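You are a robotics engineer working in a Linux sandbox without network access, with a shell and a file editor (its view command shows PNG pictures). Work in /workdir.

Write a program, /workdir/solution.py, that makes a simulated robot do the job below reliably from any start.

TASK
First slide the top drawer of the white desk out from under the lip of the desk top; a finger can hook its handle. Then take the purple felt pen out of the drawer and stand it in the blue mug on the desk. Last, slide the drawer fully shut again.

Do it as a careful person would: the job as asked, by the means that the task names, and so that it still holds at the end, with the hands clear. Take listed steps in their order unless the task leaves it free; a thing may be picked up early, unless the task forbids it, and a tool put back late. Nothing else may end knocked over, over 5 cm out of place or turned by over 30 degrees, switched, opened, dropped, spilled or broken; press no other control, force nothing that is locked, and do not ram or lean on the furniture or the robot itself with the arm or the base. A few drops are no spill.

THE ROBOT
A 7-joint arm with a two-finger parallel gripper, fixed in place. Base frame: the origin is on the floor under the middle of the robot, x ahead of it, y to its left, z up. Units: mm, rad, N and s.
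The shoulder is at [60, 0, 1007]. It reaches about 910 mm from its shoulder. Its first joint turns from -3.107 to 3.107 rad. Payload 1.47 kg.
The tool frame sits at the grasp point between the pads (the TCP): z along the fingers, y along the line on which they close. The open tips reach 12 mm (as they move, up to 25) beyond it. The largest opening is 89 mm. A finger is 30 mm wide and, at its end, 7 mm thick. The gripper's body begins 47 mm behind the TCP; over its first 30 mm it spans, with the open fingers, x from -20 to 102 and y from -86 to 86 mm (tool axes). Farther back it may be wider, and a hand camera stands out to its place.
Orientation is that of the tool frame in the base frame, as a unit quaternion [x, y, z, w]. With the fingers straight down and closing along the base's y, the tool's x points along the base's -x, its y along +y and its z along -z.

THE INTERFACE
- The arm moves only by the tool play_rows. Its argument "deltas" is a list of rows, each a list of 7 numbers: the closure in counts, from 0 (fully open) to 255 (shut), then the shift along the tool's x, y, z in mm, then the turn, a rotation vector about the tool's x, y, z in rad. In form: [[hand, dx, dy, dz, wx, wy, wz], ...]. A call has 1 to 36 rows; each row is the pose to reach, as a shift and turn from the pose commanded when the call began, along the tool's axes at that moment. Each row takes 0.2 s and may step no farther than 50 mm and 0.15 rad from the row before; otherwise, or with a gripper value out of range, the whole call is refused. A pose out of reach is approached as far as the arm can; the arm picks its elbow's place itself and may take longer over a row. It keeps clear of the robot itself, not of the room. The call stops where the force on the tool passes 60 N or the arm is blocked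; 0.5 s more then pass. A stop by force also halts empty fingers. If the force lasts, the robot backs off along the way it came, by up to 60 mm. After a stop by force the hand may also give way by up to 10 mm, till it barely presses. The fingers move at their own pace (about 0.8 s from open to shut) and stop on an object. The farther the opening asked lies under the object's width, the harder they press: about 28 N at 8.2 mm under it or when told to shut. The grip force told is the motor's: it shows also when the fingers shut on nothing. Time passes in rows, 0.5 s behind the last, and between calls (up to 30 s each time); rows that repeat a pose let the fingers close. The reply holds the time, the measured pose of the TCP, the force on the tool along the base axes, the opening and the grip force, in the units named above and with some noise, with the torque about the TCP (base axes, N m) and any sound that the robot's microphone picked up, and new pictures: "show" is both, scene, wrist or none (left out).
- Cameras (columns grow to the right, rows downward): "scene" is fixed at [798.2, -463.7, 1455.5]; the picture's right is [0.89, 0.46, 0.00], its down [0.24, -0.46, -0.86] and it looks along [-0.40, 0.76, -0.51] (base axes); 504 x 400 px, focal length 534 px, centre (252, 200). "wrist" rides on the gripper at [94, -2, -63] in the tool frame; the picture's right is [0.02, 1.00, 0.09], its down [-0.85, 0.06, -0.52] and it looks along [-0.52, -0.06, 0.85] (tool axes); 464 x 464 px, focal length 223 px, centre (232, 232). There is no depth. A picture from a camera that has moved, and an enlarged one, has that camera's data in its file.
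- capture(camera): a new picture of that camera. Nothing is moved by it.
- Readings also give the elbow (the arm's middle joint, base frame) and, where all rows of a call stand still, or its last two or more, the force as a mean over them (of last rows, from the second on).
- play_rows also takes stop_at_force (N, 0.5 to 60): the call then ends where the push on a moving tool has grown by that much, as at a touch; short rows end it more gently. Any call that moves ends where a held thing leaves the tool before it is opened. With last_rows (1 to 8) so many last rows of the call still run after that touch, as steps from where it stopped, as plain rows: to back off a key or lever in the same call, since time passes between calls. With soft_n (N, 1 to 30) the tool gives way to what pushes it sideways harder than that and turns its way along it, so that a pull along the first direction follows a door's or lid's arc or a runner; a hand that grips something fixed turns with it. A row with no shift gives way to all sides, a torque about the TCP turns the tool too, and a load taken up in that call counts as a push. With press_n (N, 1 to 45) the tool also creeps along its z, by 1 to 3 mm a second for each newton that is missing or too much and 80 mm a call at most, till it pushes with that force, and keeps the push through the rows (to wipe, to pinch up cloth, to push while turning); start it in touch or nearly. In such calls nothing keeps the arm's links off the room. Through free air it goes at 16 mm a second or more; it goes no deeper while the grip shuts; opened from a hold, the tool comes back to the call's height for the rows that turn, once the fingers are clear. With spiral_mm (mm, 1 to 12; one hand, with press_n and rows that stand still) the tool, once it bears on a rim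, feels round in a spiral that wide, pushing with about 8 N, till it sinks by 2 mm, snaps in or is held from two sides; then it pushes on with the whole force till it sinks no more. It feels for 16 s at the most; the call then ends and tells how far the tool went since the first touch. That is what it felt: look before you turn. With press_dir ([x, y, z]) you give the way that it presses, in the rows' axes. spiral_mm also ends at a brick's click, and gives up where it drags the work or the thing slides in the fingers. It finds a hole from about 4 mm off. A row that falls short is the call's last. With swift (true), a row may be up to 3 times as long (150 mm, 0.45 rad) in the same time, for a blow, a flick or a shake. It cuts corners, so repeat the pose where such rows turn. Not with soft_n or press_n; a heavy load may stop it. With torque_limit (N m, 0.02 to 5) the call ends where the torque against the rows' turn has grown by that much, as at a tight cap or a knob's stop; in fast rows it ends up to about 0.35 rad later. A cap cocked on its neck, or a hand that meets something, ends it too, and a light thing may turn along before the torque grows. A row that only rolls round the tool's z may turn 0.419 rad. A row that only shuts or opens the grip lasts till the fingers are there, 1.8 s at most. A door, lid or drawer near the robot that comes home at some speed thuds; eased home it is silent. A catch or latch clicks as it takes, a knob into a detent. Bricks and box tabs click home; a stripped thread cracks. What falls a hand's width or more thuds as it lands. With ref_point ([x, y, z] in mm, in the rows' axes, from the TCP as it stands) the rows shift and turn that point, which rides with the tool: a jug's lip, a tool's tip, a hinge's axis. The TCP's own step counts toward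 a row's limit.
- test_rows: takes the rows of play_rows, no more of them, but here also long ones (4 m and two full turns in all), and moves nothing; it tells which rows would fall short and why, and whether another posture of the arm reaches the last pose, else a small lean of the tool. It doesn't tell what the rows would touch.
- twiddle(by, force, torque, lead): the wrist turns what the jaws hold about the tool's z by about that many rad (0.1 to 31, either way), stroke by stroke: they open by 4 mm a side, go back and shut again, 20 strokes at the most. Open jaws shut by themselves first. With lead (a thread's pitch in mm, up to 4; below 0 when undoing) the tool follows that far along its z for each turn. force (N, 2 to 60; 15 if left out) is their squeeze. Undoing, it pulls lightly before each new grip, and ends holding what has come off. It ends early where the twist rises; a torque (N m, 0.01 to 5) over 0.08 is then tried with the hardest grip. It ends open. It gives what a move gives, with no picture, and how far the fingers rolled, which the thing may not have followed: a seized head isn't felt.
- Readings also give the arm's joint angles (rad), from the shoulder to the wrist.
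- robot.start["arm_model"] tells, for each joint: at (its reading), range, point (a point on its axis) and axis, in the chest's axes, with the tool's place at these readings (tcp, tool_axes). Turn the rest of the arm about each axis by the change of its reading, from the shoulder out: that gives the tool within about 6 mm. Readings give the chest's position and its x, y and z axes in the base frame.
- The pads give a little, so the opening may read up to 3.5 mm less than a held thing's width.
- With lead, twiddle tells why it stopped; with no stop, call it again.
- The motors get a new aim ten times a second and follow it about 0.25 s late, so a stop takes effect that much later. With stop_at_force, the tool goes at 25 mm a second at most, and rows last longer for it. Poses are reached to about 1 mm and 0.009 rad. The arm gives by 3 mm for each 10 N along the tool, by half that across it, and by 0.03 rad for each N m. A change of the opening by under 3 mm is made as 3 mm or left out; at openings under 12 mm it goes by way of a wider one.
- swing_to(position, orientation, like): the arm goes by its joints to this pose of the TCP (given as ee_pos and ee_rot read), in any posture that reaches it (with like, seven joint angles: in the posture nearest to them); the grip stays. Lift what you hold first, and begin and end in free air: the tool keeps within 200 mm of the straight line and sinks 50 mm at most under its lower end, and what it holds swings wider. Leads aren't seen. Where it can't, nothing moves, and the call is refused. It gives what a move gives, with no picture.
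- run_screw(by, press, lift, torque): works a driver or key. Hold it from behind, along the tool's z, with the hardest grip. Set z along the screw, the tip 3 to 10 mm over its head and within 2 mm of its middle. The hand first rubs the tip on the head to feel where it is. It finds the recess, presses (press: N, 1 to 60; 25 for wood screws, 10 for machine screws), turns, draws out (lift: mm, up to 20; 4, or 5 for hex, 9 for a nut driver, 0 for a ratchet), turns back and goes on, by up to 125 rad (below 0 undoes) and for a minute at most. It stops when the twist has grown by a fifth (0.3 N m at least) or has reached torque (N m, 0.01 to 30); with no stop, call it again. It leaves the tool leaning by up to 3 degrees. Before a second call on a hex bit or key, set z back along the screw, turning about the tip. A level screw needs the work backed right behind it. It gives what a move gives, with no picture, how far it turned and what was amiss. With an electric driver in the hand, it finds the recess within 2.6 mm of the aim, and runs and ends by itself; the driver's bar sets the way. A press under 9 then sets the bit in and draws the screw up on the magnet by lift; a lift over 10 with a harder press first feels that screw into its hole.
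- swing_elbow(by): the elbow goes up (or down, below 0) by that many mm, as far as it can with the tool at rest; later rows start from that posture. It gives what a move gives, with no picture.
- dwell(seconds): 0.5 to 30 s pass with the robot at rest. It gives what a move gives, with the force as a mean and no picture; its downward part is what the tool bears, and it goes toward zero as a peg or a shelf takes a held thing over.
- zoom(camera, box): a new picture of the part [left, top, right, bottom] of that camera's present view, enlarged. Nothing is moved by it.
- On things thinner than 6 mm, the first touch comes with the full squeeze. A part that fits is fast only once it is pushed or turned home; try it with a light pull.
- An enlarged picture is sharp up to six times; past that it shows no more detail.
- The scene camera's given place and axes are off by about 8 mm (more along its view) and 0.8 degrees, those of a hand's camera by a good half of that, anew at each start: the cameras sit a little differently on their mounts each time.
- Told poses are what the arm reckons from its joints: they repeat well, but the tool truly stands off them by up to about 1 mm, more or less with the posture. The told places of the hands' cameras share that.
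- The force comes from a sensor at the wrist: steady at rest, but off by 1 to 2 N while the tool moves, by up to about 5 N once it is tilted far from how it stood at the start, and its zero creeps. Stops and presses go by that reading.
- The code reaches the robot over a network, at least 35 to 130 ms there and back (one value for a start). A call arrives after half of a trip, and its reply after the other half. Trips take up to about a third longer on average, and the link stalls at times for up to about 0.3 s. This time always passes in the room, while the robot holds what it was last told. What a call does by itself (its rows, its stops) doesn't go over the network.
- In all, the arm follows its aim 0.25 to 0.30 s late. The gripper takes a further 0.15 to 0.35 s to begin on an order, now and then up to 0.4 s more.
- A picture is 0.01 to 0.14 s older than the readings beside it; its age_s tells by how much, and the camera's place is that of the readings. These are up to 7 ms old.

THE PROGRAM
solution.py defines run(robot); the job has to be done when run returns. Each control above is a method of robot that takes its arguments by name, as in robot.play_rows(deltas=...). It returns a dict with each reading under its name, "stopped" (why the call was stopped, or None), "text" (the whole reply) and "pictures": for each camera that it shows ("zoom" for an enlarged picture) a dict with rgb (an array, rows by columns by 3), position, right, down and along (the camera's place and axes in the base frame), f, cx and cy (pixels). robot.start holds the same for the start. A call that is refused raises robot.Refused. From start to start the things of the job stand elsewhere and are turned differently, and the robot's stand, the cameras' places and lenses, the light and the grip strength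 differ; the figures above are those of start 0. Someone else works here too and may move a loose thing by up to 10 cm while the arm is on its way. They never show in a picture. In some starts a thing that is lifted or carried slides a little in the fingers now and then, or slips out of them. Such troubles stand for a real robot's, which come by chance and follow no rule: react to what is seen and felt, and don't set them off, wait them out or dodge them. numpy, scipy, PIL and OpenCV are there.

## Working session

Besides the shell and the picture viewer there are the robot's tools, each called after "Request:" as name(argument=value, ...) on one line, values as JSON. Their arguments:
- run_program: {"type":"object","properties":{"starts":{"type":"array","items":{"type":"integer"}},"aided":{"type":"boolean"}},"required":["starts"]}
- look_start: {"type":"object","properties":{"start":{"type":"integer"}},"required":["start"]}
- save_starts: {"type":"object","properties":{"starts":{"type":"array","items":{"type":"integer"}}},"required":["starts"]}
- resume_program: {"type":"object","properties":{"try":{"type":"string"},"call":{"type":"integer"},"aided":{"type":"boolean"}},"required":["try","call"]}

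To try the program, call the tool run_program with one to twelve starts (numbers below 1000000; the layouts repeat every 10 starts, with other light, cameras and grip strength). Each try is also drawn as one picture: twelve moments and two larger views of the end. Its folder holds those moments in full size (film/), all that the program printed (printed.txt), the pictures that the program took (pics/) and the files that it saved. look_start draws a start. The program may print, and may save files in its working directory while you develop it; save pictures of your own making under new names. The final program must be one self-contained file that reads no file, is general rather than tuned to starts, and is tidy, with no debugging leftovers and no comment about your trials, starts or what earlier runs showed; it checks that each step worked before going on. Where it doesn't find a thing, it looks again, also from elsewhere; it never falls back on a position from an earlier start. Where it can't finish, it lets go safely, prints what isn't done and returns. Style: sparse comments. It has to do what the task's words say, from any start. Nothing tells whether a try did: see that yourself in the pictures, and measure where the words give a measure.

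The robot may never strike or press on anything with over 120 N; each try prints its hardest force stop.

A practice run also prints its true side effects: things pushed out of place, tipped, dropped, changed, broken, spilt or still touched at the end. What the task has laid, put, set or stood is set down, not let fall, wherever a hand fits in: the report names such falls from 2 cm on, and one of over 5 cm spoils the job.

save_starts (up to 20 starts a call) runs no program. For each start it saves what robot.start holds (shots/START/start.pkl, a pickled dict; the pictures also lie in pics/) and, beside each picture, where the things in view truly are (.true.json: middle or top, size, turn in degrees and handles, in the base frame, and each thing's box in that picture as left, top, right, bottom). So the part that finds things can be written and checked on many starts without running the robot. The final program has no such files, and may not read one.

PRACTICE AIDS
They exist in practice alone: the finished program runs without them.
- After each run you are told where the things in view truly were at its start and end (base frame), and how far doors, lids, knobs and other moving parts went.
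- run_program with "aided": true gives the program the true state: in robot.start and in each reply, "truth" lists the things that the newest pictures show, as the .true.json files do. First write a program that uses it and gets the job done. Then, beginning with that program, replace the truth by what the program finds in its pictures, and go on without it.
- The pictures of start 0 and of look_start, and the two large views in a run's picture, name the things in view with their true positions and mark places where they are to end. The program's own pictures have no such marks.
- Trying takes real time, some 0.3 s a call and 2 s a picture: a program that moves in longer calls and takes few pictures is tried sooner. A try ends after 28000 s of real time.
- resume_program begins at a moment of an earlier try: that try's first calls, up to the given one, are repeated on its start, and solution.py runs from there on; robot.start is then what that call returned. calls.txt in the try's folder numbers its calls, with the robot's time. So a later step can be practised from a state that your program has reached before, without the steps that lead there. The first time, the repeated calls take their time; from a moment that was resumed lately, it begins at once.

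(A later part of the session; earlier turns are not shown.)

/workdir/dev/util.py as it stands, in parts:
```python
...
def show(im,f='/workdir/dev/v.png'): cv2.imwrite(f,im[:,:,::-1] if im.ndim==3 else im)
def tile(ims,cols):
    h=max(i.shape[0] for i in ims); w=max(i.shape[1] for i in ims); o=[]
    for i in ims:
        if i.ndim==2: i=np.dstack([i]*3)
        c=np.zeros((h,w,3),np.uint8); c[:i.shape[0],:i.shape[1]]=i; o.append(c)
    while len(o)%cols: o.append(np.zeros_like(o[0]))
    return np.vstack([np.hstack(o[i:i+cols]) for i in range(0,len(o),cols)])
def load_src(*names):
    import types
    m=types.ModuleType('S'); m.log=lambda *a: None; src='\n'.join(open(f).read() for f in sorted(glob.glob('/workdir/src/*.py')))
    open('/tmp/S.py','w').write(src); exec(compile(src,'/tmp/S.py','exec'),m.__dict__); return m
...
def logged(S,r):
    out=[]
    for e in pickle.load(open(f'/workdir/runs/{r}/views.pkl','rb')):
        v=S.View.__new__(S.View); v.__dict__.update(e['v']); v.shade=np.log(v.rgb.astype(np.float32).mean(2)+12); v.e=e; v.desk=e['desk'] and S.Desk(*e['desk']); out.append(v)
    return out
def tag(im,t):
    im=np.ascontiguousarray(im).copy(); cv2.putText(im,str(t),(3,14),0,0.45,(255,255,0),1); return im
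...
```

```bash
cd /workdir && cat src/c_view.py src/e_things.py
```

```text
# ---------------------------------------------------------------- pictures

class View:
    """A picture with its camera.

    `mount` is the correction that all wrist pictures share: the camera's shift and turn on its
    bracket, and the whole hand's tilt against its told pose.
    """

    def __init__(self, picture, hand=None, mount=None, margin=7):
        self.rgb = np.ascontiguousarray(picture["rgb"], np.uint8)
        self.f, self.centre = float(picture["f"]), np.array([picture["cx"], picture["cy"]]) - 0.5
        self.told_pos = np.array(picture["position"], float)
        self.told_axes = np.column_stack([picture["right"], picture["down"], picture["along"]])
        self.mount = np.zeros(9) if mount is None else mount
        self.shade = np.log(self.rgb.astype(np.float32).mean(2) + 12)
        self.free = np.ones(self.shade.shape, np.uint8)
        self.tcp, self.tool = self.told_pos, self.told_axes
        if hand is not None:
            self.tcp, self.tool = hand.pos, hand.rot
            self.mask_hand(hand.gap, hand.held, margin)

    @property
    def tilt(self):
        return cv2.Rodrigues(self.mount[6:])[0]

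    @property
    def pos(self):
        return self.tcp + self.tilt @ (self.told_pos + self.told_axes @ self.mount[:3] - self.tcp)

    @property
    def axes(self):
        return self.tilt @ self.told_axes @ cv2.Rodrigues(self.mount[3:6])[0]

    def on_tool(self, points):
        return self.tcp + points @ (self.tilt @ self.tool).T

    def project(self, points):
        p = (points - self.pos) @ self.axes
        depth = p[..., 2:]
        return np.where(depth > 1, self.centre + self.f * p[..., :2] / np.maximum(depth, 1), -1e4)

    def rays(self, pixels):
        p = (np.asarray(pixels, float) - self.centre) / self.f
        return unit(np.concatenate([p, np.ones_like(p[..., :1])], -1)) @ self.axes.T

    def on_level(self, pixels, z):
        rays = self.rays(pixels)
        return self.pos + rays * (z - self.pos[2]) / np.minimum(rays[..., 2:], -1e-3)

    def mask_hand(self, gap, held, margin):
        inner, tip = gap / 2, tip_reach(gap)
        parts = [((-15, 15), (inner, inner + 15), (tip - 45, tip)),
                 ((-15, 17), (inner, inner + 22), (tip - 60, tip - 38)),
                 ((-15, 17), (inner * 0.7, inner + 48), (-70, -48)),
                 ((-24, 24), (0, 52), (-70, -47))]
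        solids = [np.array(list(itertools.product(*[(a - margin, b + margin) for a, b in part]))) * [1, side, 1]
                  for part in parts for side in (-1, 1)]
        if held is not None:
            solids.append(np.array([end + (PEN_RADIUS + 2) * way for end in held.points(2)
                                    for way in (EX + EY, EX - EY, EY - EX, -EX - EY)]))
        for corners in solids:
            pixels = self.project(self.on_tool(corners))
            pixels = np.clip(pixels[pixels[:, 0] > -1e4], -9000, 9000).astype(np.int32)
            cv2.fillConvexPoly(self.free, cv2.convexHull(pixels), 0)

    def shows(self, pixels):
        return sample(self.free, pixels, cv2.BORDER_CONSTANT) > 0


def sample(image, pixels, border=cv2.BORDER_REPLICATE):
    """The image's values at an array of pixel places."""
    flat = np.clip(pixels.reshape(-1, 2), -1e4, 1e4).astype(np.float32)
    padded = np.resize(flat, (-(-len(flat) // 512), 512, 2))
    values = cv2.remap(image, padded, None, cv2.INTER_LINEAR, borderMode=border)
    return values.reshape(-1, *image.shape[2:])[:len(flat)].reshape(pixels.shape[:-1] + image.shape[2:])


class Eyes:
    def __init__(self, robot, hand):
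        self.robot, self.hand = robot, hand
        self.mount, self.margin = np.zeros(9), 7
        self.first = self.wrist()
        self.offset = (self.first.told_pos - hand.pos) @ hand.rot

    def wrist(self):
        return View(self.robot.capture(camera="wrist")["pictures"]["wrist"], self.hand, self.mount, self.margin)

    def scene(self):
        return View(self.robot.capture(camera="scene")["pictures"]["scene"])

    def settled(self):
        self.hand.rest(1)
        return self.wrist()

    def look(self, target, eye):
        """Picture the target from near the given place; None where the arm can't get there."""
        hand, arm = self.hand, self.hand.arm
        homeward = unit((arm.shoulder - eye) * [1, 1, 0])
        shifts = [np.zeros(3), 50 * EZ, 140 * homeward, 220 * homeward]
        shifts += [70 * heading(angle) for angle in range(0, 360, 60)]
        pos, rot, cost = [], [], []
        past_the_pen = (0,) if hand.held is None else (-20, 20)
        for shift, roll, aside in itertools.product(shifts, range(0, 360, 30), past_the_pen):
            axes = frame(target - eye - shift, heading(roll + 1)) @ turn(EX, aside) @ turn(EY, 22)
            pos.append(eye + shift - axes @ self.offset)
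            rot.append(axes)
            cost.append(np.linalg.norm(shift) / 35 + 4 * (1 + axes[2, 2]))
        q, room = arm.solve(np.array(pos), np.array(rot))
        cost = np.array(cost) + 0.5 * abs(q - hand.q).max(1)
        cost[(room < 0.2) | (hand.room.clearance(q, hand.gap) < 35)] = np.inf
        if not np.isfinite(cost.min()):
            return None
        hand.travel(q[np.argmin(cost)])
        return self.settled()

    def look_round(self, swing):
        """Four pictures from high up, after swinging the arm by so many degrees; the wrist turns in between."""
        hand, arm = self.hand, self.hand.arm
        out = (hand.aim - arm.shoulder) * [1, 1, 0]
        high = arm.shoulder + out * min(1, 450 / np.linalg.norm(out)) + 225 * EZ
        hand.line(high, frame(-EZ, hand.aim_rot[:, 0]), step=35)
        base = np.clip(hand.q[0] + np.radians(swing), -2, 2)
        views = []
        for angle in np.array([2.35, 0.8, -0.8, -2.35]) * (1 if hand.q[6] > 0 else -1):
            hand.swing(np.r_[base if swing else hand.q[0], hand.q[1:6], angle])
            views.append(self.settled())
        return views
# ---------------------------------------------------------------- finding the pens and the mug

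class Pen:
    """One end of a pen (the capped one, or the upper one of a held pen) and the way to its other end."""

    def __init__(self, head, axis, purple=True):
        self.head, self.axis, self.purple = head, axis, purple

    def points(self, count=15):
        return self.head + np.linspace(0, PEN_LENGTH, count)[:, None] * self.axis


def in_sight(view, desk, points):
    local, eye, face = desk.local(points), desk.local(view.pos), -desk.opening
    shown = view.shows(view.project(points))
    for box in (((TOP_LEFT, TOP_FRONT, -TOP_THICK), (TOP_RIGHT, TOP_BACK, 0)),
                ((-FRONT_HALF, face, FRONT_BOTTOM), (FRONT_HALF, face + FRONT_THICK, FRONT_TOP)),
                ((-BOX_HALF - 16, face, FRONT_BOTTOM), (-BOX_HALF, TOP_BACK, BOX_TOP)),
                ((BOX_HALF, face, FRONT_BOTTOM), (BOX_HALF + 16, TOP_BACK, BOX_TOP))):
        shown &= ~hidden(local, eye, *box)
    return shown


def tint(rgb):
    """Strength and hue (degrees) of each pixel's colour against its surroundings."""
    light = np.log(cv2.GaussianBlur(rgb.astype(np.float32), (0, 0), 1.3) + 6)
    colour = light[..., [0, 2]] - light[..., 1:2]
    around = cv2.resize(ndimage.median_filter(colour[2::5, 2::5], (13, 13, 1)), colour.shape[1::-1])
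    red, blue = cv2.split(colour - around)
    return np.sqrt(red ** 2 + blue ** 2 - red * blue), np.degrees(np.arctan2(blue, red))


def is_purple(hue):
    return (hue > 36) & (hue < 90)


def coloured_spots(rgb, valid, least):
    """For each coloured spot: its pixels, whether it is purple, and whether all of it shows."""
    strength, hue = tint(rgb)
    strength = strength * valid
    border = cv2.dilate(np.pad(~valid, 1, constant_values=True).astype(np.uint8), np.ones((5, 5)))[1:-1, 1:-1]
    spots = []
    for purple in (True, False):
        labels, _ = ndimage.label((strength > (0.08 if purple else 0.16)) & (is_purple(hue) == purple))
        for number, box in enumerate(ndimage.find_objects(labels), 1):
            inside = labels[box] == number
            peak = np.percentile(strength[box][inside], 85)
            inside &= strength[box] > peak / 2
            if inside.sum() >= least and peak > 0.15:
                pixels = (np.argwhere(inside) + [box[0].start, box[1].start])[:, ::-1]
                spots.append((pixels, purple, not border[box][inside].any()))
    return spots


def barrel_line(shade, middle, along):
    """From a cap's middle, the way along which a barrel shows best, and how well."""
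    best = (0.0, along)
    for sign, angle in itertools.product((1, -1), np.arange(-9, 9.1, 0.5)):
        way = sign * turn(EZ, angle)[:2, :2] @ along
        places = middle + np.arange(26, 114, 2)[:, None, None] * way + np.arange(-10, 11)[:, None] * way[::-1] * [1, -1]
        strip = sample(shade, places)
        left, barrel, right = strip[:, 2:5].mean(1), strip[:, 7:14].mean(1), strip[:, 16:19].mean(1)
        ridge = np.clip(barrel - (left + right) / 2 - 0.3 * abs(left - right), -0.05, 0.3)
        best = max(best, (np.nan_to_num(ridge).mean(), way), key=lambda item: item[0])
    return best[::-1]


def lying_pens(view, desk, low, high, level):
    """The pens that lie on a level part of the desk or drawer, given in the desk's frame."""
    x, y = np.meshgrid(np.arange(low[0], high[0]), np.arange(low[1], high[1]))
    plane = desk.world(np.dstack([x, y, np.full(x.shape, level + PEN_RADIUS)]))
    valid, pixels = in_sight(view, desk, plane), view.project(plane)
    shade = np.where(valid, sample(view.shade, pixels), np.nan)
    pens = []
    for spot, purple, whole in coloured_spots(sample(view.rgb, pixels), valid, 150):
        spread, ways = np.linalg.eigh(np.cov(spot.T))
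        width, length = np.sqrt(12 * spread)
        if not (6 < width < 19 and 25 < length < 55) or (purple and not whole):
            continue
        way, contrast = barrel_line(shade, spot.mean(0), ways[:, 1])
        if contrast > 0.004:
            head = np.r_[low + spot.mean(0) - CAP_LENGTH / 2 * way, level + PEN_RADIUS]
            pens.append(Pen(desk.world(head), desk.axes[:, :2] @ way, purple))
    return pens


def cap_missing(view, pen):
    """Whether the picture has the cap's place in view and shows nothing purple there."""
    pixels = view.project(pen.head + np.linspace(6, CAP_LENGTH - 6, 9)[:, None] * pen.axis)
    strength, hue = (sample(image, pixels)[view.shows(pixels)] for image in tint(view.rgb))
    log('cap', strength * 10, hue)
    return len(hue) > 3 and ((strength > 0.06) & is_purple(hue)).mean() < 0.4


class MugSight:
    """How well a picture agrees with the mug standing at given places."""

    def __init__(self, view, desk):
        self.view = view
        light = np.log(cv2.GaussianBlur(view.rgb.astype(np.float32), (0, 0), 0.7) + 8)
        blue = light[..., 2] - 0.7 * light[..., 0] - 0.3 * light[..., 1]
        top = view.project(desk.world(grid_points((TOP_LEFT, 0), (500, TOP_BACK), 15)))
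        top = top[view.shows(top)]
        blue, shade = (image - np.median(sample(image, top) if len(top) > 20 else image) for image in (blue, view.shade))
        blue = np.clip((blue - 0.04) / 0.18, 0, 1) * np.clip(0.4 - 3 * shade, 0, 1)
        self.blue = np.where(view.free, blue, np.nan).astype(np.float32)

    def blueness(self, points):
        pixels = self.view.project(points)
        values = sample(self.blue, pixels)
        seen = self.view.shows(pixels) & np.isfinite(values)
        return np.where(seen, values, 0).sum(1) / (seen.sum(1) + 0.1 * seen.shape[1])

    def ring(self, places, radius, heights, angles):
        """Points round each place; angle 0 faces the camera."""
        front = unit((self.view.pos - places) * [1, 1, 0] + 1e-6)[:, None]
        height, angle = np.array(list(itertools.product(heights, np.radians(angles)))).T[..., None]
        return places[:, None] + radius * (np.cos(angle) * front + np.sin(angle) * np.cross(EZ, front)) + height * EZ

    def wall(self, places):
        """Near 1 where a blue wall shows with no blue in its mouth or round it."""
        heights, near = np.linspace(6, MUG_HEIGHT - 6, 5), np.linspace(-65, 65, 7)
        wall = self.blueness(self.ring(places, MUG_RADIUS - 1, heights, near))
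        mouth = self.blueness(self.ring(places, MUG_RADIUS - 7, [MUG_HEIGHT], range(0, 360, 30)))
        around = self.blueness(np.concatenate([self.ring(places, MUG_RADIUS + 5, heights, (-80, 80)),
                                               self.ring(places, MUG_RADIUS + 5, [0], near)], 1))
        return wall - mouth - 0.7 * around

    def rim(self, places):
        """Near 1 where a round edge shows all along the rim."""
        def shade(radius, twist):
            pixels = self.view.project(self.ring(places, radius, [MUG_HEIGHT], np.arange(0, 360, 10) + twist))
            return np.where(self.view.shows(pixels), sample(self.view.shade, pixels), np.nan)

        lip = shade(MUG_RADIUS - 3, 0)
        across = np.maximum(lip - shade(MUG_RADIUS, 0), 0) + np.maximum(lip - shade(MUG_RADIUS - 6.5, 0), 0)
        along = abs(shade(MUG_RADIUS - 1.5, 3) - shade(MUG_RADIUS - 1.5, -3))
        edge = (across - along) / (across + along + 0.1)
        return np.nansum(edge, 1) / (np.isfinite(edge).sum(1) + 4)


def grid_points(low, high, step):
    x, y = np.meshgrid(np.arange(low[0], high[0] + 0.1, step), np.arange(low[1], high[1] + 0.1, step))
    return np.column_stack([x.ravel(), y.ravel(), np.zeros(x.size)])


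def mug_candidates(views, desk, count=4):
    """The likeliest places for the middle of the mug's foot, each with its best wall and rim scores."""
    sights = [MugSight(view, desk) for view in views]
    coarse = desk.world(grid_points((TOP_LEFT + 20, 15), (800, TOP_BACK - 20), 8))
    promise = sum(sight.wall(coarse) for sight in sights)
    for _ in range(count):
        place = coarse[np.argmax(promise)]
        promise[np.linalg.norm(coarse - place, axis=1) < 45] = -np.inf
        for reach, step in ((18, 1.5), (1.5, 0.5)):
            places = place + grid_points((-reach, -reach), (reach, reach), step)
            walls = np.array([sight.wall(places) for sight in sights])
            rims = np.array([sight.rim(places) for sight in sights])
            best = np.argmax((walls + rims).sum(0))
            place = places[best]
        yield place, walls[:, best].max(), rims[:, best].max()


def find_mug(views, desk):
    place, wall, rim = max(mug_candidates(views, desk), key=lambda found: min(found[1:]))
    log('mug', place, wall * 10, rim * 10)
    return place if min(wall, rim) > 0.28 else None


def shaft_in_mug(view, mug):
    """How clearly (0 to 1) a picture from above shows a white or purple shaft running from the rim into the mug."""
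    rim = np.array([heading(angle) for angle in range(0, 360, 3)])
    ways = np.concatenate([-rim @ turn(EZ, twist) for twist in range(-30, 31, 5)])[:, None]
    shafts = np.resize(rim, ways.shape) * (MUG_RADIUS - 9) + np.arange(0, 32, 2)[:, None] * ways + mug + MUG_HEIGHT * EZ
    white_and_purple = cv2.transform(np.log(view.rgb.astype(np.float32) + 12), np.array([[0.3, 0.4, 0.3], [1, -2, 1]]))
    strips = [sample(white_and_purple, view.project(shafts + offset * np.cross(EZ, ways)))
              for offset in (-8, -2.5, 2.5, 8)]
    ridge = np.minimum(strips[1] - strips[0], strips[2] - strips[3]).max(2)
    log('shaft', 10 * np.clip(ridge / 0.2, 0, 1).mean(1).max())
    return np.clip(ridge / 0.2, 0, 1).mean(1).max()


def wall_hides_shaft(view, mug, held):
    """Seen from the side: whether the mug's blue wall covers the held pen's lower part and both its flanks."""
    shaft = view.on_tool(held.points(30))
    shaft = shaft[shaft[:, 2] < mug[2] + MUG_HEIGHT - 15]
    light = np.log(cv2.GaussianBlur(view.rgb.astype(np.float32), (0, 0), 2) + 8)
    blue, aside = light[..., 2] - light[..., 0], unit(np.cross(EZ, mug - view.pos))
    blue -= np.percentile(blue[view.free > 0], 30)
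    strips = [np.median(sample(blue, view.project(shaft + offset * aside))) for offset in (-16, 0, 16)]
    log('wall', np.array(strips) * 10)
    return min(strips) > 0.2
```

```bash
cd /workdir && cat src/d_desk.py; cat dev/z_log.py dev/util.py dev/t_plan.py dev/brief.py; ls dev
```

```text
# ---------------------------------------------------------------- finding the desk

USUAL_DESK_HEIGHT = 760.0

# Straight edges of the desk: from, to, the side that is brighter (None: either), rides on the drawer.
DESK_EDGES = [
    ((TOP_LEFT, 10, 0), (TOP_LEFT, TOP_BACK - 10, 0), EX, False),
    ((TOP_LEFT + 10, TOP_FRONT, 0), (900, TOP_FRONT, 0), EY, False),
    ((-200, TOP_FRONT, -TOP_THICK), (200, TOP_FRONT, -TOP_THICK), EZ, False),
    ((240, TOP_FRONT, -TOP_THICK), (720, TOP_FRONT, -TOP_THICK), EZ, False),
    ((TOP_LEFT + 10, TOP_BACK, 0), (260, TOP_BACK, 0), -EY, False),
    ((-FRONT_HALF, 0, -280), (-FRONT_HALF, 0, -690), None, False),
    ((FRONT_HALF, 0, -280), (FRONT_HALF, 0, -690), None, False),
    ((-FRONT_HALF, 0, -35), (-FRONT_HALF, 0, FRONT_BOTTOM + 10), None, True),
    ((FRONT_HALF, 0, -35), (FRONT_HALF, 0, FRONT_BOTTOM + 10), None, True),
    ((-180, FRONT_THICK, FRONT_TOP), (180, FRONT_THICK, FRONT_TOP), -EY, True),
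    ((-200, 0, FRONT_TOP), (200, 0, FRONT_TOP), None, True),
    ((-200, 0, FRONT_BOTTOM), (200, 0, FRONT_BOTTOM), None, True),
    ((-120, -HANDLE_OUT, -62.9), (120, -HANDLE_OUT, -62.9), None, True),
    ((-120, -HANDLE_OUT, -43.5), (120, -HANDLE_OUT, -43.5), EY, True),
]


def desk_corners(views, count=5, cell=6.0, cells=480):
    """Desk poses at which the pictures, laid flat at desk height, show a bright corner."""
    middle = (cells - 1) / 2
    x, y = (np.mgrid[:cells, :cells][::-1] - middle) * cell
    level = np.dstack([x, y, np.full_like(x, USUAL_DESK_HEIGHT)])
    slope, seen = np.zeros((cells, cells, 2), np.float32), np.full((cells, cells, 1), 0.7, np.float32)
    for view in views:
        pixels = view.project(level)
        flat = cv2.GaussianBlur(sample(view.shade, pixels), (0, 0), 1.0)
        step = np.dstack(np.gradient(flat)[::-1])
        valid = cv2.erode(view.shows(pixels).astype(np.uint8), np.ones((5, 5)))[..., None]
        slope += valid * step / (np.linalg.norm(step, axis=2, keepdims=True) + 0.05)
        seen += valid
    slope = cv2.GaussianBlur(slope / seen, (0, 0), 1.0)

    def run_mean(image, first, last, axis):
        mean = ndimage.uniform_filter1d(image, int((last - first) / cell), axis, mode="constant")
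        return np.roll(mean, -int((first + last) / 2 / cell), axis)

    in_reach = (np.hypot(x - TOP_LEFT, y) < 1000) & (y > -100)
    found = []
    for yaw in np.arange(-180, 180, 1.5):
        axes = turn(EZ, yaw)[:2, :2]
        turned = cv2.warpAffine(slope, np.c_[axes, middle - axes @ [middle, middle]], (cells, cells),
                                flags=cv2.INTER_LINEAR | cv2.WARP_INVERSE_MAP)
        rightward, inward = cv2.split(cv2.transform(turned, axes.T))
        side = run_mean(rightward, 0, 600, 0) + 0.5 * run_mean(rightward, 0, 150, 0)
        front = run_mean(inward, 0, 900, 1) + 0.5 * run_mean(inward, 0, 150, 1)
        score = in_reach * np.maximum(side, 0) * np.maximum(front, 0)
        for _ in range(2):
            best = np.unravel_index(np.argmax(score), score.shape)
            origin = turn(EZ, yaw) @ (level[best] - [TOP_LEFT, TOP_FRONT, 0])
            found.append((score[best], Desk(origin, yaw)))
            cv2.circle(score, (int(best[1]), int(best[0])), 4, 0, -1)
    desks = []
    for _, desk in sorted(found, key=lambda item: -item[0]):
        if all(np.linalg.norm(desk.origin - other.origin) > 30 or abs(desk.yaw - other.yaw) > 8 for other in desks):
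            desks.append(desk)
        if len(desks) == count:
            break
    return desks


def hidden(points, eye, low, high):
    """Whether a box stands between these points and the eye."""
    way = eye - points + 1e-9
    near, far = (np.array(low) + 0.7 - points) / way, (np.array(high) - 0.7 - points) / way
    return np.maximum(np.minimum(near, far).max(-1), 0) < np.minimum(np.maximum(near, far).min(-1), 1)


class DeskEdges:
    """The desk's edges, cut into short pieces that are looked for in pictures."""

    def __init__(self):
        pieces = []
        for start, end, bright, rides in DESK_EDGES:
            count = int(round(np.linalg.norm(np.subtract(end, start)) / 60))
            for points in np.linspace(start, end, count * 16).reshape(count, 16, 3):
                pieces.append((points, np.zeros(3) if bright is None else bright, rides))
        self.points, self.bright, self.rides = (np.array(column) for column in zip(*pieces))
        self.crosswise = self.points[:, 0, 0] == self.points[:, -1, 0]

    def placed(self, desk):
        return self.points - desk.opening * self.rides[:, None, None] * EY

    def profiles(self, desk, view, reach):
        """For the pieces in view: their numbers, pixel places across each, and the edge strength there."""
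        local, eye, face = self.placed(desk), desk.local(view.pos), -desk.opening
        world = desk.world(local)
        pixels = view.project(world)
        shown = view.shows(pixels).all(1) & ~hidden(world[:, 8], view.pos, (-145, -135, 685), (165, 225, 742))
        for box in (((TOP_LEFT, TOP_FRONT, -TOP_THICK), (TOP_RIGHT, TOP_BACK, 0)),
                    ((-FRONT_HALF, 0, -750), (FRONT_HALF, TOP_BACK, FRONT_BOTTOM)),
                    ((-FRONT_HALF, face, FRONT_BOTTOM), (FRONT_HALF, face + FRONT_THICK, FRONT_TOP))):
            shown &= ~hidden(local[:, ::5], eye, *box).any(1)
        facing = unit(eye - local[:, 8])[:, 1] < -0.2
        shown &= facing | (local[:, 8, 2] > -1) | (self.rides & (local[:, :, 2].min(1) > -50))
        shown &= np.linalg.norm(pixels[:, -1] - pixels[:, 0], axis=1) > 5
        index = np.flatnonzero(shown)
        offsets = np.arange(-reach - 0.5, reach + 0.6, 0.25)
        if not len(index):
            return index, np.zeros((0, len(offsets) - 4, 2)), np.zeros((0, len(offsets) - 4))
        pixels = pixels[index]
        across = unit(pixels[:, -1] - pixels[:, 0])[:, ::-1] * [1, -1]
        sign = np.sign(((view.project(desk.world(local[index, 8] + self.bright[index])) - pixels[:, 8])
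                        * across).sum(1)) * self.bright[index].any(1)
        places = pixels[:, None] + offsets[:, None, None] * across[:, None, None]
        colour = sample(view.rgb.astype(np.float32), places).mean(2)
        step = (colour[:, 4:] - colour[:, :-4]) / (colour.mean(1, keepdims=True) + 12)
        strength = np.where(sign[:, None] == 0, np.sqrt((step ** 2).mean(2)), sign[:, None] * step.mean(2))
        return index, places.mean(2)[:, 2:-2], strength

    def measure(self, desk, view, reach):
        """The pieces found and the rays to them in the camera's axes."""
        index, places, strength = self.profiles(desk, view, reach)
        peaks = np.zeros_like(strength)
        inner = strength[:, 1:-1]
        peaks[:, 1:-1] = inner * (inner >= strength[:, :-2]) * (inner >= strength[:, 2:]) * (inner > 0.02)
        best = (peaks * np.exp(-np.linspace(-1, 1, peaks.shape[1]) ** 2)).argmax(1)
        rows = np.flatnonzero(peaks.max(1, initial=0) > 0)
        return index[rows], view.rays(places[rows, best[rows]]) @ view.axes

    def opening(self, desk, views, low, high):
        """The opening, within these bounds, at which the drawer's edges show best."""
        def evidence(opening):
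            total = 0.0
            for view in views:
                index, _, strength = self.profiles(Desk(desk.origin, desk.yaw, opening), view, 0.5)
                strength = np.maximum(strength[self.rides[index]].max(1, initial=0), 0)
                total += (strength / (strength + 0.06) - 0.15).sum()
            return total

        rough = max(np.arange(low, high + 1, 2.0), key=evidence)
        return max(np.clip(rough + np.arange(-1.5, 2, 0.5), low, high), key=evidence)


def matched_features(views):
    """For pairs of pictures, the rays (in camera axes) to features that both show."""
    sift, matcher = cv2.SIFT_create(1200, contrastThreshold=0.02), cv2.BFMatcher()
    contrast = cv2.createCLAHE(2.0, (4, 4))
    features, pairs = [], []
    for view in views:
        grey = contrast.apply(cv2.cvtColor(view.rgb, cv2.COLOR_RGB2GRAY))
        keys, marks = sift.detectAndCompute(grey, view.free)
        if len(keys) > 10:
            features.append((view, view.rays(np.array([key.pt for key in keys]) - 0.25) @ view.axes, marks))
    for (a, rays_a, marks_a), (b, rays_b, marks_b) in itertools.combinations(features, 2):
        good = [m for m, n in matcher.knnMatch(marks_a, marks_b, k=2) if m.distance < 0.75 * n.distance]
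        if good and np.linalg.norm(a.pos - b.pos) > 50:
            pairs.append((a, rays_a[[m.queryIdx for m in good]], b, rays_b[[m.trainIdx for m in good]]))
    return pairs


def feature_misses(pairs):
    misses = [np.zeros(0)]
    for a, rays_a, b, rays_b in pairs:
        base, one, two = unit(b.pos - a.pos), rays_a @ a.axes.T, rays_b @ b.axes.T
        misses.append(a.f * (np.cross(one, two) @ base) / np.sqrt(2.001 - (one @ base) ** 2 - (two @ base) ** 2))
    return np.concatenate(misses)


class FingerOutline:
    """The open fingers stay put while the room passes by, so their outline tells how the camera sits."""

    EDGES = [((-10, 44.8, 11.9), (10, 44.8, 11.9), 5), ((-14.7, 44.3, -17), (-14.7, 44.3, 6), 6),
             ((15, 46.1, 10.5), (15, 49.1, 10.5), 2), ((15.4, 51.1, 4), (15.4, 51.1, 8), 2)]

    def __init__(self, views):
        self.view = views[0]
        points = np.concatenate([np.linspace(*edge) for edge in self.EDGES])
        self.points = np.r_[points, points * [1, -1, 1]]
        grey = np.percentile([view.rgb.mean(2) for view in views], 85, axis=0)
        grey = (16 * np.sqrt(grey)).astype(np.uint8)
        limit = cv2.threshold(grey[self.view.free == 0], 0, 1, cv2.THRESH_OTSU)[0]
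        dark = cv2.resize(grey, None, fx=3, fy=3) <= limit
        distance = ndimage.distance_transform_edt(~dark) - ndimage.distance_transform_edt(dark)
        self.distance = cv2.GaussianBlur(distance / 3, (0, 0), 2)[1::3, 1::3]

    def misses(self):
        pixels = self.view.project(self.view.on_tool(self.points))
        return ndimage.map_coordinates(self.distance, pixels.T[::-1], order=1, mode="nearest")


def bounded(misses, limit):
    return misses / np.sqrt(1 + (misses / limit) ** 2)


def fit_desk(desk, views, fingers, reaches, pairs=(), drawer=False):
    """Fit the desk's pose and, in place, the wrist camera's mount. Also gives the share of edges that fit."""
    edges, mount = DeskEdges(), views[0].mount
    usual = np.array([4, 4, 6, 0.006, 0.006, 0.006, 0.003, 0.003, 0.003])
    for reach in reaches:
        found = [(view, *edges.measure(desk, view, reach)) for view in views]
        kept = abs(feature_misses(pairs)) < 1.5 * reach

        def edge_misses(trial):
            world, misses = trial.world(edges.placed(trial)[:, [0, -1]]), []
            for view, index, rays in found:
                normal = unit(np.cross(*(world[index] - view.pos).transpose(1, 0, 2)))
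                misses.append(view.f * (normal * (rays @ view.axes.T)).sum(1)[drawer | ~edges.rides[index]])
            return np.concatenate(misses)

        def residuals(x):
            mount[:] = x[5:] * usual
            misses = np.r_[edge_misses(Desk(x[:3], x[3], x[4])), 0.6 * feature_misses(pairs)[kept]]
            return np.r_[bounded(misses, reach / 3) / 0.5, bounded(fingers.misses(), reach ** 2 / 2) / 0.3,
                         x[5:], (x[:5] - first[:5]) / 20]

        first = np.r_[desk.origin, desk.yaw, desk.opening, mount / usual]
        x = least_squares(residuals, first, method="lm", max_nfev=180).x
        desk, mount[:] = Desk(x[:3], x[3], x[4]), x[5:] * usual

    def count(pieces, weights=None):
        return np.bincount(edges.crosswise[pieces[drawer | ~edges.rides[pieces]]], weights, 2)

    fitting = count(np.concatenate([index for _, index, _ in found]), abs(edge_misses(desk)) < 0.7)
    in_view = count(np.concatenate([edges.profiles(desk, view, 0.5)[0] for view in views]))
    log('share', fitting, in_view)
    return desk, np.sqrt(np.prod(fitting / (in_view + [15, 5])))


def rough_desk(views, scene):
    """The best desk pose in pictures taken without knowing where it stands."""
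    fits, mount, fingers = [], views[0].mount, FingerOutline(views)
    eye = np.mean([view.pos for view in views], axis=0)
    for corner, lower in itertools.product(desk_corners([*views, scene]), (-11, 0, 11)):
        mount[:] = 0
        desk = Desk(corner.origin + lower * (corner.origin - eye) / (eye - corner.origin)[2], corner.yaw)
        fits.append((*fit_desk(desk, views, fingers, (7, 4, 2)), mount.copy()))
    desk, share, mount[:] = max(fits, key=lambda fit: fit[1])
    return desk, share


def exact_desk(desk, views, near):
    pairs, fingers = matched_features(views), FingerOutline(views)
    desk, _ = fit_desk(desk, views, fingers, (5, 3), pairs)
    desk.opening = DeskEdges().opening(desk, near, 0, 200)
    return fit_desk(desk, views, fingers, (2, 1.5), pairs, drawer=True)


# ---- development logging
import pickle, sys, traceback
np.set_printoptions(precision=1, suppress=True, linewidth=250)
_VIEWS = []
_CALLS = [0]
def log(*a):
    with open('log.txt', 'a') as f:
        print(f'[{_CALLS[0]}]', *[round(x, 1) if isinstance(x, float) else str(x).replace('\n', '') for x in a], file=f)
_run = run
def run(robot):
    class Spy:
        def __getattr__(self, k):
            v = getattr(robot, k)
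            if k in ('start', 'Refused'): return v
            def call(**kw):
                _CALLS[0] += 1
                r = v(**kw)
                for line in r['text'].splitlines():
                    if 'sound' in line.lower() or 'heard' in line.lower(): log('SOUND', line[:150])
                if r.get('stopped') and 'stop_at_force' not in kw: log('STOPPED', r['stopped'][:200])
                if 'truth' in r and k == 'capture':
                    T = r['truth']; T = T.get('things', T) if isinstance(T, dict) else T
                    try: log('TRUTH', len(T), [(t['name'], t.get('now', t.get('centre'))) for t in T if t['name'] in ('top desk drawer', 'mug', 'felt pen', 'felt pen6')])
                    except Exception: log('TRUTH?', str(T)[:300])
                return r
            return call
    wrist, init, jobs = Eyes.wrist, Job.__init__, []
    def spy_wrist(self):
        v = wrist(self); d = self.hand.room.desk; h = self.hand.held
        _VIEWS.append(dict(v={k: x for k, x in v.__dict__.items() if k != 'shade'}, call=_CALLS[0], by=[f.name for f in traceback.extract_stack()][-6:-1], gap=self.hand.gap,
                           desk=d and (d.origin, d.yaw, d.opening), mug=self.hand.room.mug, held=h and (h.head, h.axis), q=self.hand.q))
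        return v
    def spy_init(self, r): jobs.append(self); init(self, r)
    Eyes.wrist, Job.__init__ = spy_wrist, spy_init
    try:
        _run(Spy())
    except Exception:
        log(traceback.format_exc()); print(traceback.format_exc()[-700:])
    finally:
        pickle.dump(_VIEWS, open('views.pkl', 'wb'))
import sys; sys.path.insert(0,'/workdir/dev')
from xlib import *
import json,glob
def pic(f):
    c=json.load(open(f[:-4]+'.json')); c={k:(np.array(v) if isinstance(v,list) else v) for k,v in c.items()}; c['rgb']=cv2.imread(f)[:,:,::-1].copy(); return c
def ray(c,u,v): return c['along']+c['right']*(u-c['cx'])/c['f']+c['down']*(v-c['cy'])/c['f']
def hit(c,u,v,P,n):
    d=ray(c,u,v); return c['position']+d*((P-c['position'])@n)/(d@n)
def ortho(c,O,e1,e2,r1,r2,k):
    U,V=np.meshgrid(np.arange(r1[0],r1[1],1/k),np.arange(r2[0],r2[1],1/k))
    P=O+U[...,None]*e1+V[...,None]*e2
    uv=(proj(c,P)-0.5).astype(np.float32); uv[(P-c['position'])@c['along']<1]=-9
    return cv2.remap(c['rgb'],uv[...,0],uv[...,1],cv2.INTER_CUBIC)
def truth(s):
    out={}
    for k in (s%10,s%10+10):
      for f in glob.glob(f'/workdir/shots/{k}/pics/*.true.json'):
        for t in json.load(open(f))['things']: out.setdefault(t['name'],t)
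    d=out['top desk drawer']; H=np.array(d['handles'][0]); a=unit(unit((H-d['centre'])*[1,1,0])*2+unit(d['axis']))
    return dict(H=H,a=a,s=np.cross(UP,a),now=d['now'],H0=H-a*d['now'],mug=out['mug'],top=out['mug']['foot_top_z'][0])
def start(s): return pickle.load(open(f'/workdir/shots/{s}/start.pkl','rb'))
def grid(im,r1,r2,k,st=50):
    im=np.ascontiguousarray(im)
    for u in range(int(np.ceil(r1[0]/st))*st,r1[1],st):
        X=int((u-r1[0])*k); cv2.line(im,(X,0),(X,8),(255,255,0)); cv2.putText(im,str(u),(X-10,20),0,0.35,(255,255,0))
        for v in range(int(np.ceil(r2[0]/st))*st,r2[1],st): cv2.circle(im,(X,int((v-r2[0])*k)),1,(255,0,0),-1)
    for v in range(int(np.ceil(r2[0]/st))*st,r2[1],st):
        Y=int((v-r2[0])*k); cv2.line(im,(0,Y),(8,Y),(255,255,0)); cv2.putText(im,str(v),(10,Y+4),0,0.35,(255,255,0))
    return im
def show(im,f='/workdir/dev/v.png'): cv2.imwrite(f,im[:,:,::-1] if im.ndim==3 else im)
def tile(ims,cols):
    h=max(i.shape[0] for i in ims); w=max(i.shape[1] for i in ims); o=[]
    for i in ims:
        if i.ndim==2: i=np.dstack([i]*3)
        c=np.zeros((h,w,3),np.uint8); c[:i.shape[0],:i.shape[1]]=i; o.append(c)
    while len(o)%cols: o.append(np.zeros_like(o[0]))
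    return np.vstack([np.hstack(o[i:i+cols]) for i in range(0,len(o),cols)])
def load_src(*names):
    import types
    m=types.ModuleType('S'); m.log=lambda *a: None; src='\n'.join(open(f).read() for f in sorted(glob.glob('/workdir/src/*.py')))
    open('/tmp/S.py','w').write(src); exec(compile(src,'/tmp/S.py','exec'),m.__dict__); return m
def views(S,d):
    out={}
    for k,vs in pickle.load(open(d+'/views.pkl','rb')).items():
        out[k]=[]
        for v in vs:
            o=S.View.__new__(S.View); o.__dict__.update(v); out[k].append(o)
    if 'survey' in out and not hasattr(out['survey'][0],'tcp'):
        st=start(int(d.split('start')[-1])); o=out['survey'][0]; P=np.array(st['ee_pos']); R=Rot.from_quat(st['ee_rot']).as_matrix()
        back=(P-o.told_pos)@o.told_axes; rel=o.told_axes.T@R; m=np.zeros(9)
        for k,vs in out.items():
            for v in vs:
                v.tcp=v.told_pos+v.told_axes@back; v.tool=v.told_axes@rel; v.mount=m if k!='scene' else np.zeros(9)
    return out
def true_desk(S,s):
    T=truth(s); a=T['a']; return S.Desk(T['H0']-a*15.6+50*UP,np.degrees(np.arctan2(-a[1],-a[0]))-90,T['now'])
def rect(S,v,O,e1,e2,r1,r2,k):
    U,V=np.meshgrid(np.arange(r1[0],r1[1],1/k),np.arange(r2[0],r2[1],1/k)); return S.sample(v.rgb,v.project(O+U[...,None]*e1+V[...,None]*e2))

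def fitted(S,r):
    V=views(S,r); o,y,op,m=pickle.load(open(r+'/fit.pkl','rb')); V['survey'][0].mount[:]=m; return V,S.Desk(o,y,op)
def logged(S,r):
    out=[]
    for e in pickle.load(open(f'/workdir/runs/{r}/views.pkl','rb')):
        v=S.View.__new__(S.View); v.__dict__.update(e['v']); v.shade=np.log(v.rgb.astype(np.float32).mean(2)+12); v.e=e; v.desk=e['desk'] and S.Desk(*e['desk']); out.append(v)
    return out
def tag(im,t):
    im=np.ascontiguousarray(im).copy(); cv2.putText(im,str(t),(3,14),0,0.45,(255,255,0),1); return im
def dots(im,v,P,c=(255,0,0),k=1):
    for p in v.project(np.asarray(P).reshape(-1,3)):
        if abs(p).max()<5000: cv2.circle(im,tuple(np.round((p+.5)*k-.5).astype(int).tolist()),1,c,-1)
    return im
from util import *
S=load_src(); np.set_printoptions(suppress=True,linewidth=220)
OP={0:331.7,1:350,2:304.6,3:235,4:250.7,6:269.6,7:356.5,9:314.5}
for s in range(10):
    V,D=fitted(S,f'/workdir/runs/011_start{s}'); st=start(s); arm=S.Arm(st); room=S.Room(arm); room.desk=D; room.mug=S.find_mug(V['survey']+V['near'],D)
    t=time.time(); w=S.free_travel(D); h=S.plan_hook(room,w); print(s,'free',w,'hook',h.end,h.goal,h.q.round(1),round(time.time()-t,1))
    t=time.time(); r=S.Router(room,88.8,np.array([[0,49,2,18],[0,-49,2,18.]]),False).route(np.array(st['joint angles']),h.q); print('   route',len(r),round(time.time()-t,1))
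    D.opening=h.goal
    if h.goal<w-10:
        p=S.plan_push(room,w); print('   more',p and p.goal)
        if p: D.opening=p.goal
    if s in OP:
        o=D.opening; D.opening=OP[s]; pens=S.lying_pens(V['drawer'][0],D,(-195,-OP[s]+20),(195,-OP[s]+460),-236); D.opening=o
        for p in pens: p.head=p.head-(o-OP[s])*D.inward
        pen=[p for p in pens if p.purple][0]; t=time.time(); g=S.plan_grasp(room,pen,[p for p in pens if not p.purple],h.q)
        print('   grasp',g and (g.option,g.aside@D.axes,g.q.round(1),g.clear.round(1)),round(time.time()-t,1))
        if g:
            held=S.grasp_pose(pen,*g.option)[2]; i=S.plan_insertion(room,held,g.q); t=time.time()
            R=S.Router(room,10,np.array([(*p,10) for p in held.points(8)]),True); r=R.route(g.q,i.q)
            print('   insert',i.q.round(1),round(i.cost,2),'drop',i.drop.round(),len(r),max(room.overhang(arm.forward(np.linspace(a,b,9))[0]).max() for a,b in zip([g.q]+r,r)).round(),round(time.time()-t,1))
    t=time.time()
    while D.opening>0:
        p=S.plan_push(room,0)
        if p is None: print('   NO PUSH'); break
        print('   push',p.goal,D.local(p.start).round(),(arm.forward(p.q[None])[1][0][:,2]@D.axes).round(2),round(time.time()-t,1)); D.opening=p.goal
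import sys,glob,re
for r in [r for a in sys.argv[1:] for r in sorted(glob.glob('/workdir/runs/'+a))]:
    out=[]
    for l in open(r+'/log.txt'):
        l=re.sub(r'\s+',' ',l.split('] ',1)[-1]).replace('[ ','[').strip(); k=l.split(' ')[0]
        n=[float(x) for x in re.findall(r'-?\d+\.?\d*',l)]
        if k=='share': sh=l
        elif k=='desk': out.append(f'desk z{n[2]} op{n[4]}')
        elif k=='seat': out.append(f"seat {l.split(' ')[1][0]}{abs(n[0]):.0f}")
        elif k=='pull': 
            if out[-1].startswith('pull'): out.pop()
            out.append(f'pull {-n[1]:.0f}/{n[4]:.0f}N')
        elif k=='pen':
            m=re.search(r'option=array\((.*?)\)',l); out.append('pen '+(f'{n[0]:.0f},{n[1]:.0f} ' if n else '')+(m.group(1).replace(' ','') if m else 'None'))
        elif k=='again': out.append(f'again {max(map(abs,n)):.0f}')
        elif k=='floor': out.append(f'fl {n[2]}')
        elif k=='gripped': out.append(f'g {n[0]}')
        elif k=='mug': out.append(f'mug {n[0]:.0f},{n[1]:.0f} {n[3]}/{n[4]}')
        elif k=='down': out.append('down '+l.split(' ')[1][0]+l.split(' ')[2][0]+f' {n[2]}')
        elif k=='wall': out.append(f'wall {min(n)}')
        elif k=='shaft': out.append(f'shaft {n[0]:.1f}')
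        elif k in('cap','view','hover','insertion','push','home','TRUTH'): pass
        else: out.append(l[-110:])
    print(r.split('/')[-1],'; '.join(out))
brief.py
e1.py
e2.py
lg.sh
mont.py
scene_a.png
scene_b.png
sheet.py
t_cal.py
t_desk.py
t_dims.py
t_fing.py
t_g.py
t_lens.py
t_mask.py
t_mug.py
t_plan.py
t_res.py
t_shaft.py
t_things.py
t_tilt.py
t_view.py
util.py
v.png
v2.png
vs.py
wrist_a.png
wrist_b.png
xlib.py
z_log.py
```

```bash
cd /workdir && python dev/brief.py '017_start58302' | cut -c1-1500; python dev/brief.py '016_start12' '013_start2' | cut -c1-700; sed -n '55,68p;84,93p' runs/017_start58302/calls.txt | cut -c1-260; grep -E 'floor|gripped' runs/017_start58302/log.txt
```

```text
017_start58302 mug 667,140 6.8/6.1; desk z756.1 op0.0; seat T116; pull 324/19N; pen 2,-243 [0,29,12,-4,1]; again 1; fl 1.3; fl 0.8; g 11.2; STOPPED stopped in row 3: the held thing left the tool; the commanded pose is now the measured one; shaft 2.0; shaft 3.3; pen -12,-257 [0,29,12,-8,1]; again 1; fl 0.9; fl 0.4; g 11.5; STOPPED stopped in row 3: the held thing left the tool; the commanded pose is now the measured one; shaft 0.6; shaft 0.3; pen -20,-275 [0,41,12,-8,1]; again 2; pen -20,-275 [0,41,12,-8,1]; again 2; pen -21,-275 [0,41,12,-8,1]; again 1; pen -20,-275 [0,41,12,-8,1]; again 2; pen -20,-275 [0,41,12,-8,1]; again 1; pen -20,-275 [0,41,12,-8,1]; again 2; se Failed("the pen could not be brought to the mug")<run_path>.Failed: the pen could not be brought to the mug; measured 0.0
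016_start12 mug 667,141 6.7/4.3; desk z755.7 op-0.1; seat T116; pull 322/4N; shaft 6.0; shaft 9.3; empty True; pen 2,-242 [1,29,12,4,1]; again 1; fl 1.4; fl 1.1; g 11.2; mug 667,140 5.7/4.3; down FT 3.4; wall 5.9; shaft 9.5; measured -1.0
013_start2 desk z755.2 op-0.4; seat T116; pull 322/9N; pen 0,-242 [1,29,12,4,1]; again 3; fl 1.6; fl 1.3; g 11.1; down F[ 7.9; down T[ 2.1; low 0; purple at [29.1 22.6 106. ]; measured -0.5
55 95.8 s play_rows
56 95.9 s capture
57 98.0 s play_rows
58 99.8 s play_rows
59 101.2 s play_rows
60 102.3 s play_rows
61 103.9 s play_rows
62 104.0 s capture
63 104.8 s play_rows
64 106.2 s play_rows
65 107.9 s swing_to
66 109.2 s swing_to
67 110.0 s play_rows
68 110.0 s capture
84 139.0 s play_rows
85 140.8 s play_rows
86 142.4 s play_rows
87 143.6 s play_rows
88 145.2 s play_rows
89 145.2 s capture
90 146.0 s play_rows
91 147.2 s play_rows
92 149.2 s swing_to
93 150.7 s swing_to
[58] floor [-0.2  0.   1.3] 24.1 [0.  0.1 0.6]
[60] floor [ 0.2 -0.7  0.8] 15.1 [-0.1  0.3  0.5]
[61] gripped 11.2 [-0.1  0.3  0. ]
[85] floor [ 0.1 -0.1  0.9] 24.1 [0.  0.2 0.9]
[87] floor [ 0.1 -0.1  0.4] 14.8 [-0.1  0.   0.5]
[88] gripped 11.5 [-0.2 -0.1  0.4]
```

```bash
cd /workdir && python dev/brief.py '016_*' '017_*' | grep -oE 'start[0-9]+|\[[01],[-0-9,]+\]|; g [0-9.]+' | tr '\n' ' ' | sed 's/start/\nstart/g' | cut -c1-120; cat dev/vs.py; python - <<'E'
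import sys; sys.path.insert(0,'dev')
from util import *
S=load_src()
V=logged(S,'017_start58302')
print([(v.e['call'],v.e['by'][-2]) for v in V])
show(tile([tag(v.rgb,v.e['call']) for v in V if v.e['call'] in (56,62,83,89)],2))
E
```

```text
start10 [1,29,12,0,1] ; g 11.2 
start11 [1,29,12,0,1] ; g 11.3 
start12 [1,29,12,4,1] ; g 11.2 
start13 
start14 [1,7,12,0,1] ; g 11.2 
start15 [0,7,22,0,1] ; g 11.3 
start16 [1,18,0,-8,-1] ; g 11.6 
start17 [0,7,12,0,-1] ; g 11.0 
start18 [1,7,12,0,-1] ; g 11.2 
start19 [0,29,12,-4,1] ; g 11.1 
start20 [1,29,12,0,1] ; g 11.2 
start21 [1,29,12,0,1] ; g 11.2 
start129987 [0,7,12,0,-1] ; g 11.2 
start13 [1,29,12,8,1] ; g 11.7 
start271830 [1,29,12,0,1] ; g 11.2 
start312655 [0,7,22,0,1] ; g 11.2 
start31413 [1,29,12,8,1] ; g 11.6 
start4721 [1,29,12,0,1] ; g 11.2 
start503529 [0,29,12,-4,1] ; g 11.3 
start58302 [0,29,12,-4,1] ; g 11.2 [0,29,12,-8,1] ; g 11.5 [0,41,12,-8,1] [0,41,12,-8,1] [0,41,12,-8,1] [0,41,12,-8,1] [
start66018 [1,7,12,0,-1] ; g 11.1 
start7734 [1,7,12,0,1] ; g 11.2 
start846 [1,18,0,-8,-1] ; g 11.7 
start90413 [1,29,12,8,1] ; g 11.5 
from util import *
S=load_src()
V=logged(S,sys.argv[1]); lo,hi=int(sys.argv[2]),int(sys.argv[3])
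ims=[]
for v in V:
    if lo<=v.e['call']<=hi:
        im=tag(v.rgb,f"{v.e['call']} {[b for b in v.e['by'] if b not in ('looks','look','settled')][-1]}")
        if v.e['held']: dots(im,v,v.on_tool(S.Pen(*v.e['held']).points(8)),(0,255,0))
        ims.append(im)
show(tile(ims[:16],4))
[(1, '__init__'), (5, 'look_round'), (8, 'look_round'), (11, 'look_round'), (14, 'look_round'), (18, 'look'), (21, 'look'), (24, 'look'), (47, 'look'), (51, 'pen_again'), (56, 'pick'), (62, 'move_pen'), (68, 'look'), (71, 'look'), (74, 'look'), (78, 'pen_again'), (83, 'pick'), (89, 'move_pen'), (95, 'look'), (98, 'look'), (101, 'look'), (105, 'pen_again'), (110, 'pick'), (117, 'look'), (120, 'pen_again'), (125, 'pick'), (132, 'look'), (135, 'pen_again'), (140, 'pick'), (147, 'look'), (150, 'pen_again'), (155, 'pick'), (162, 'look'), (165, 'pen_again'), (170, 'pick'), (177, 'look'), (180, 'pen_again'), (185, 'pick'), (207, 'look'), (210, 'look')]
```

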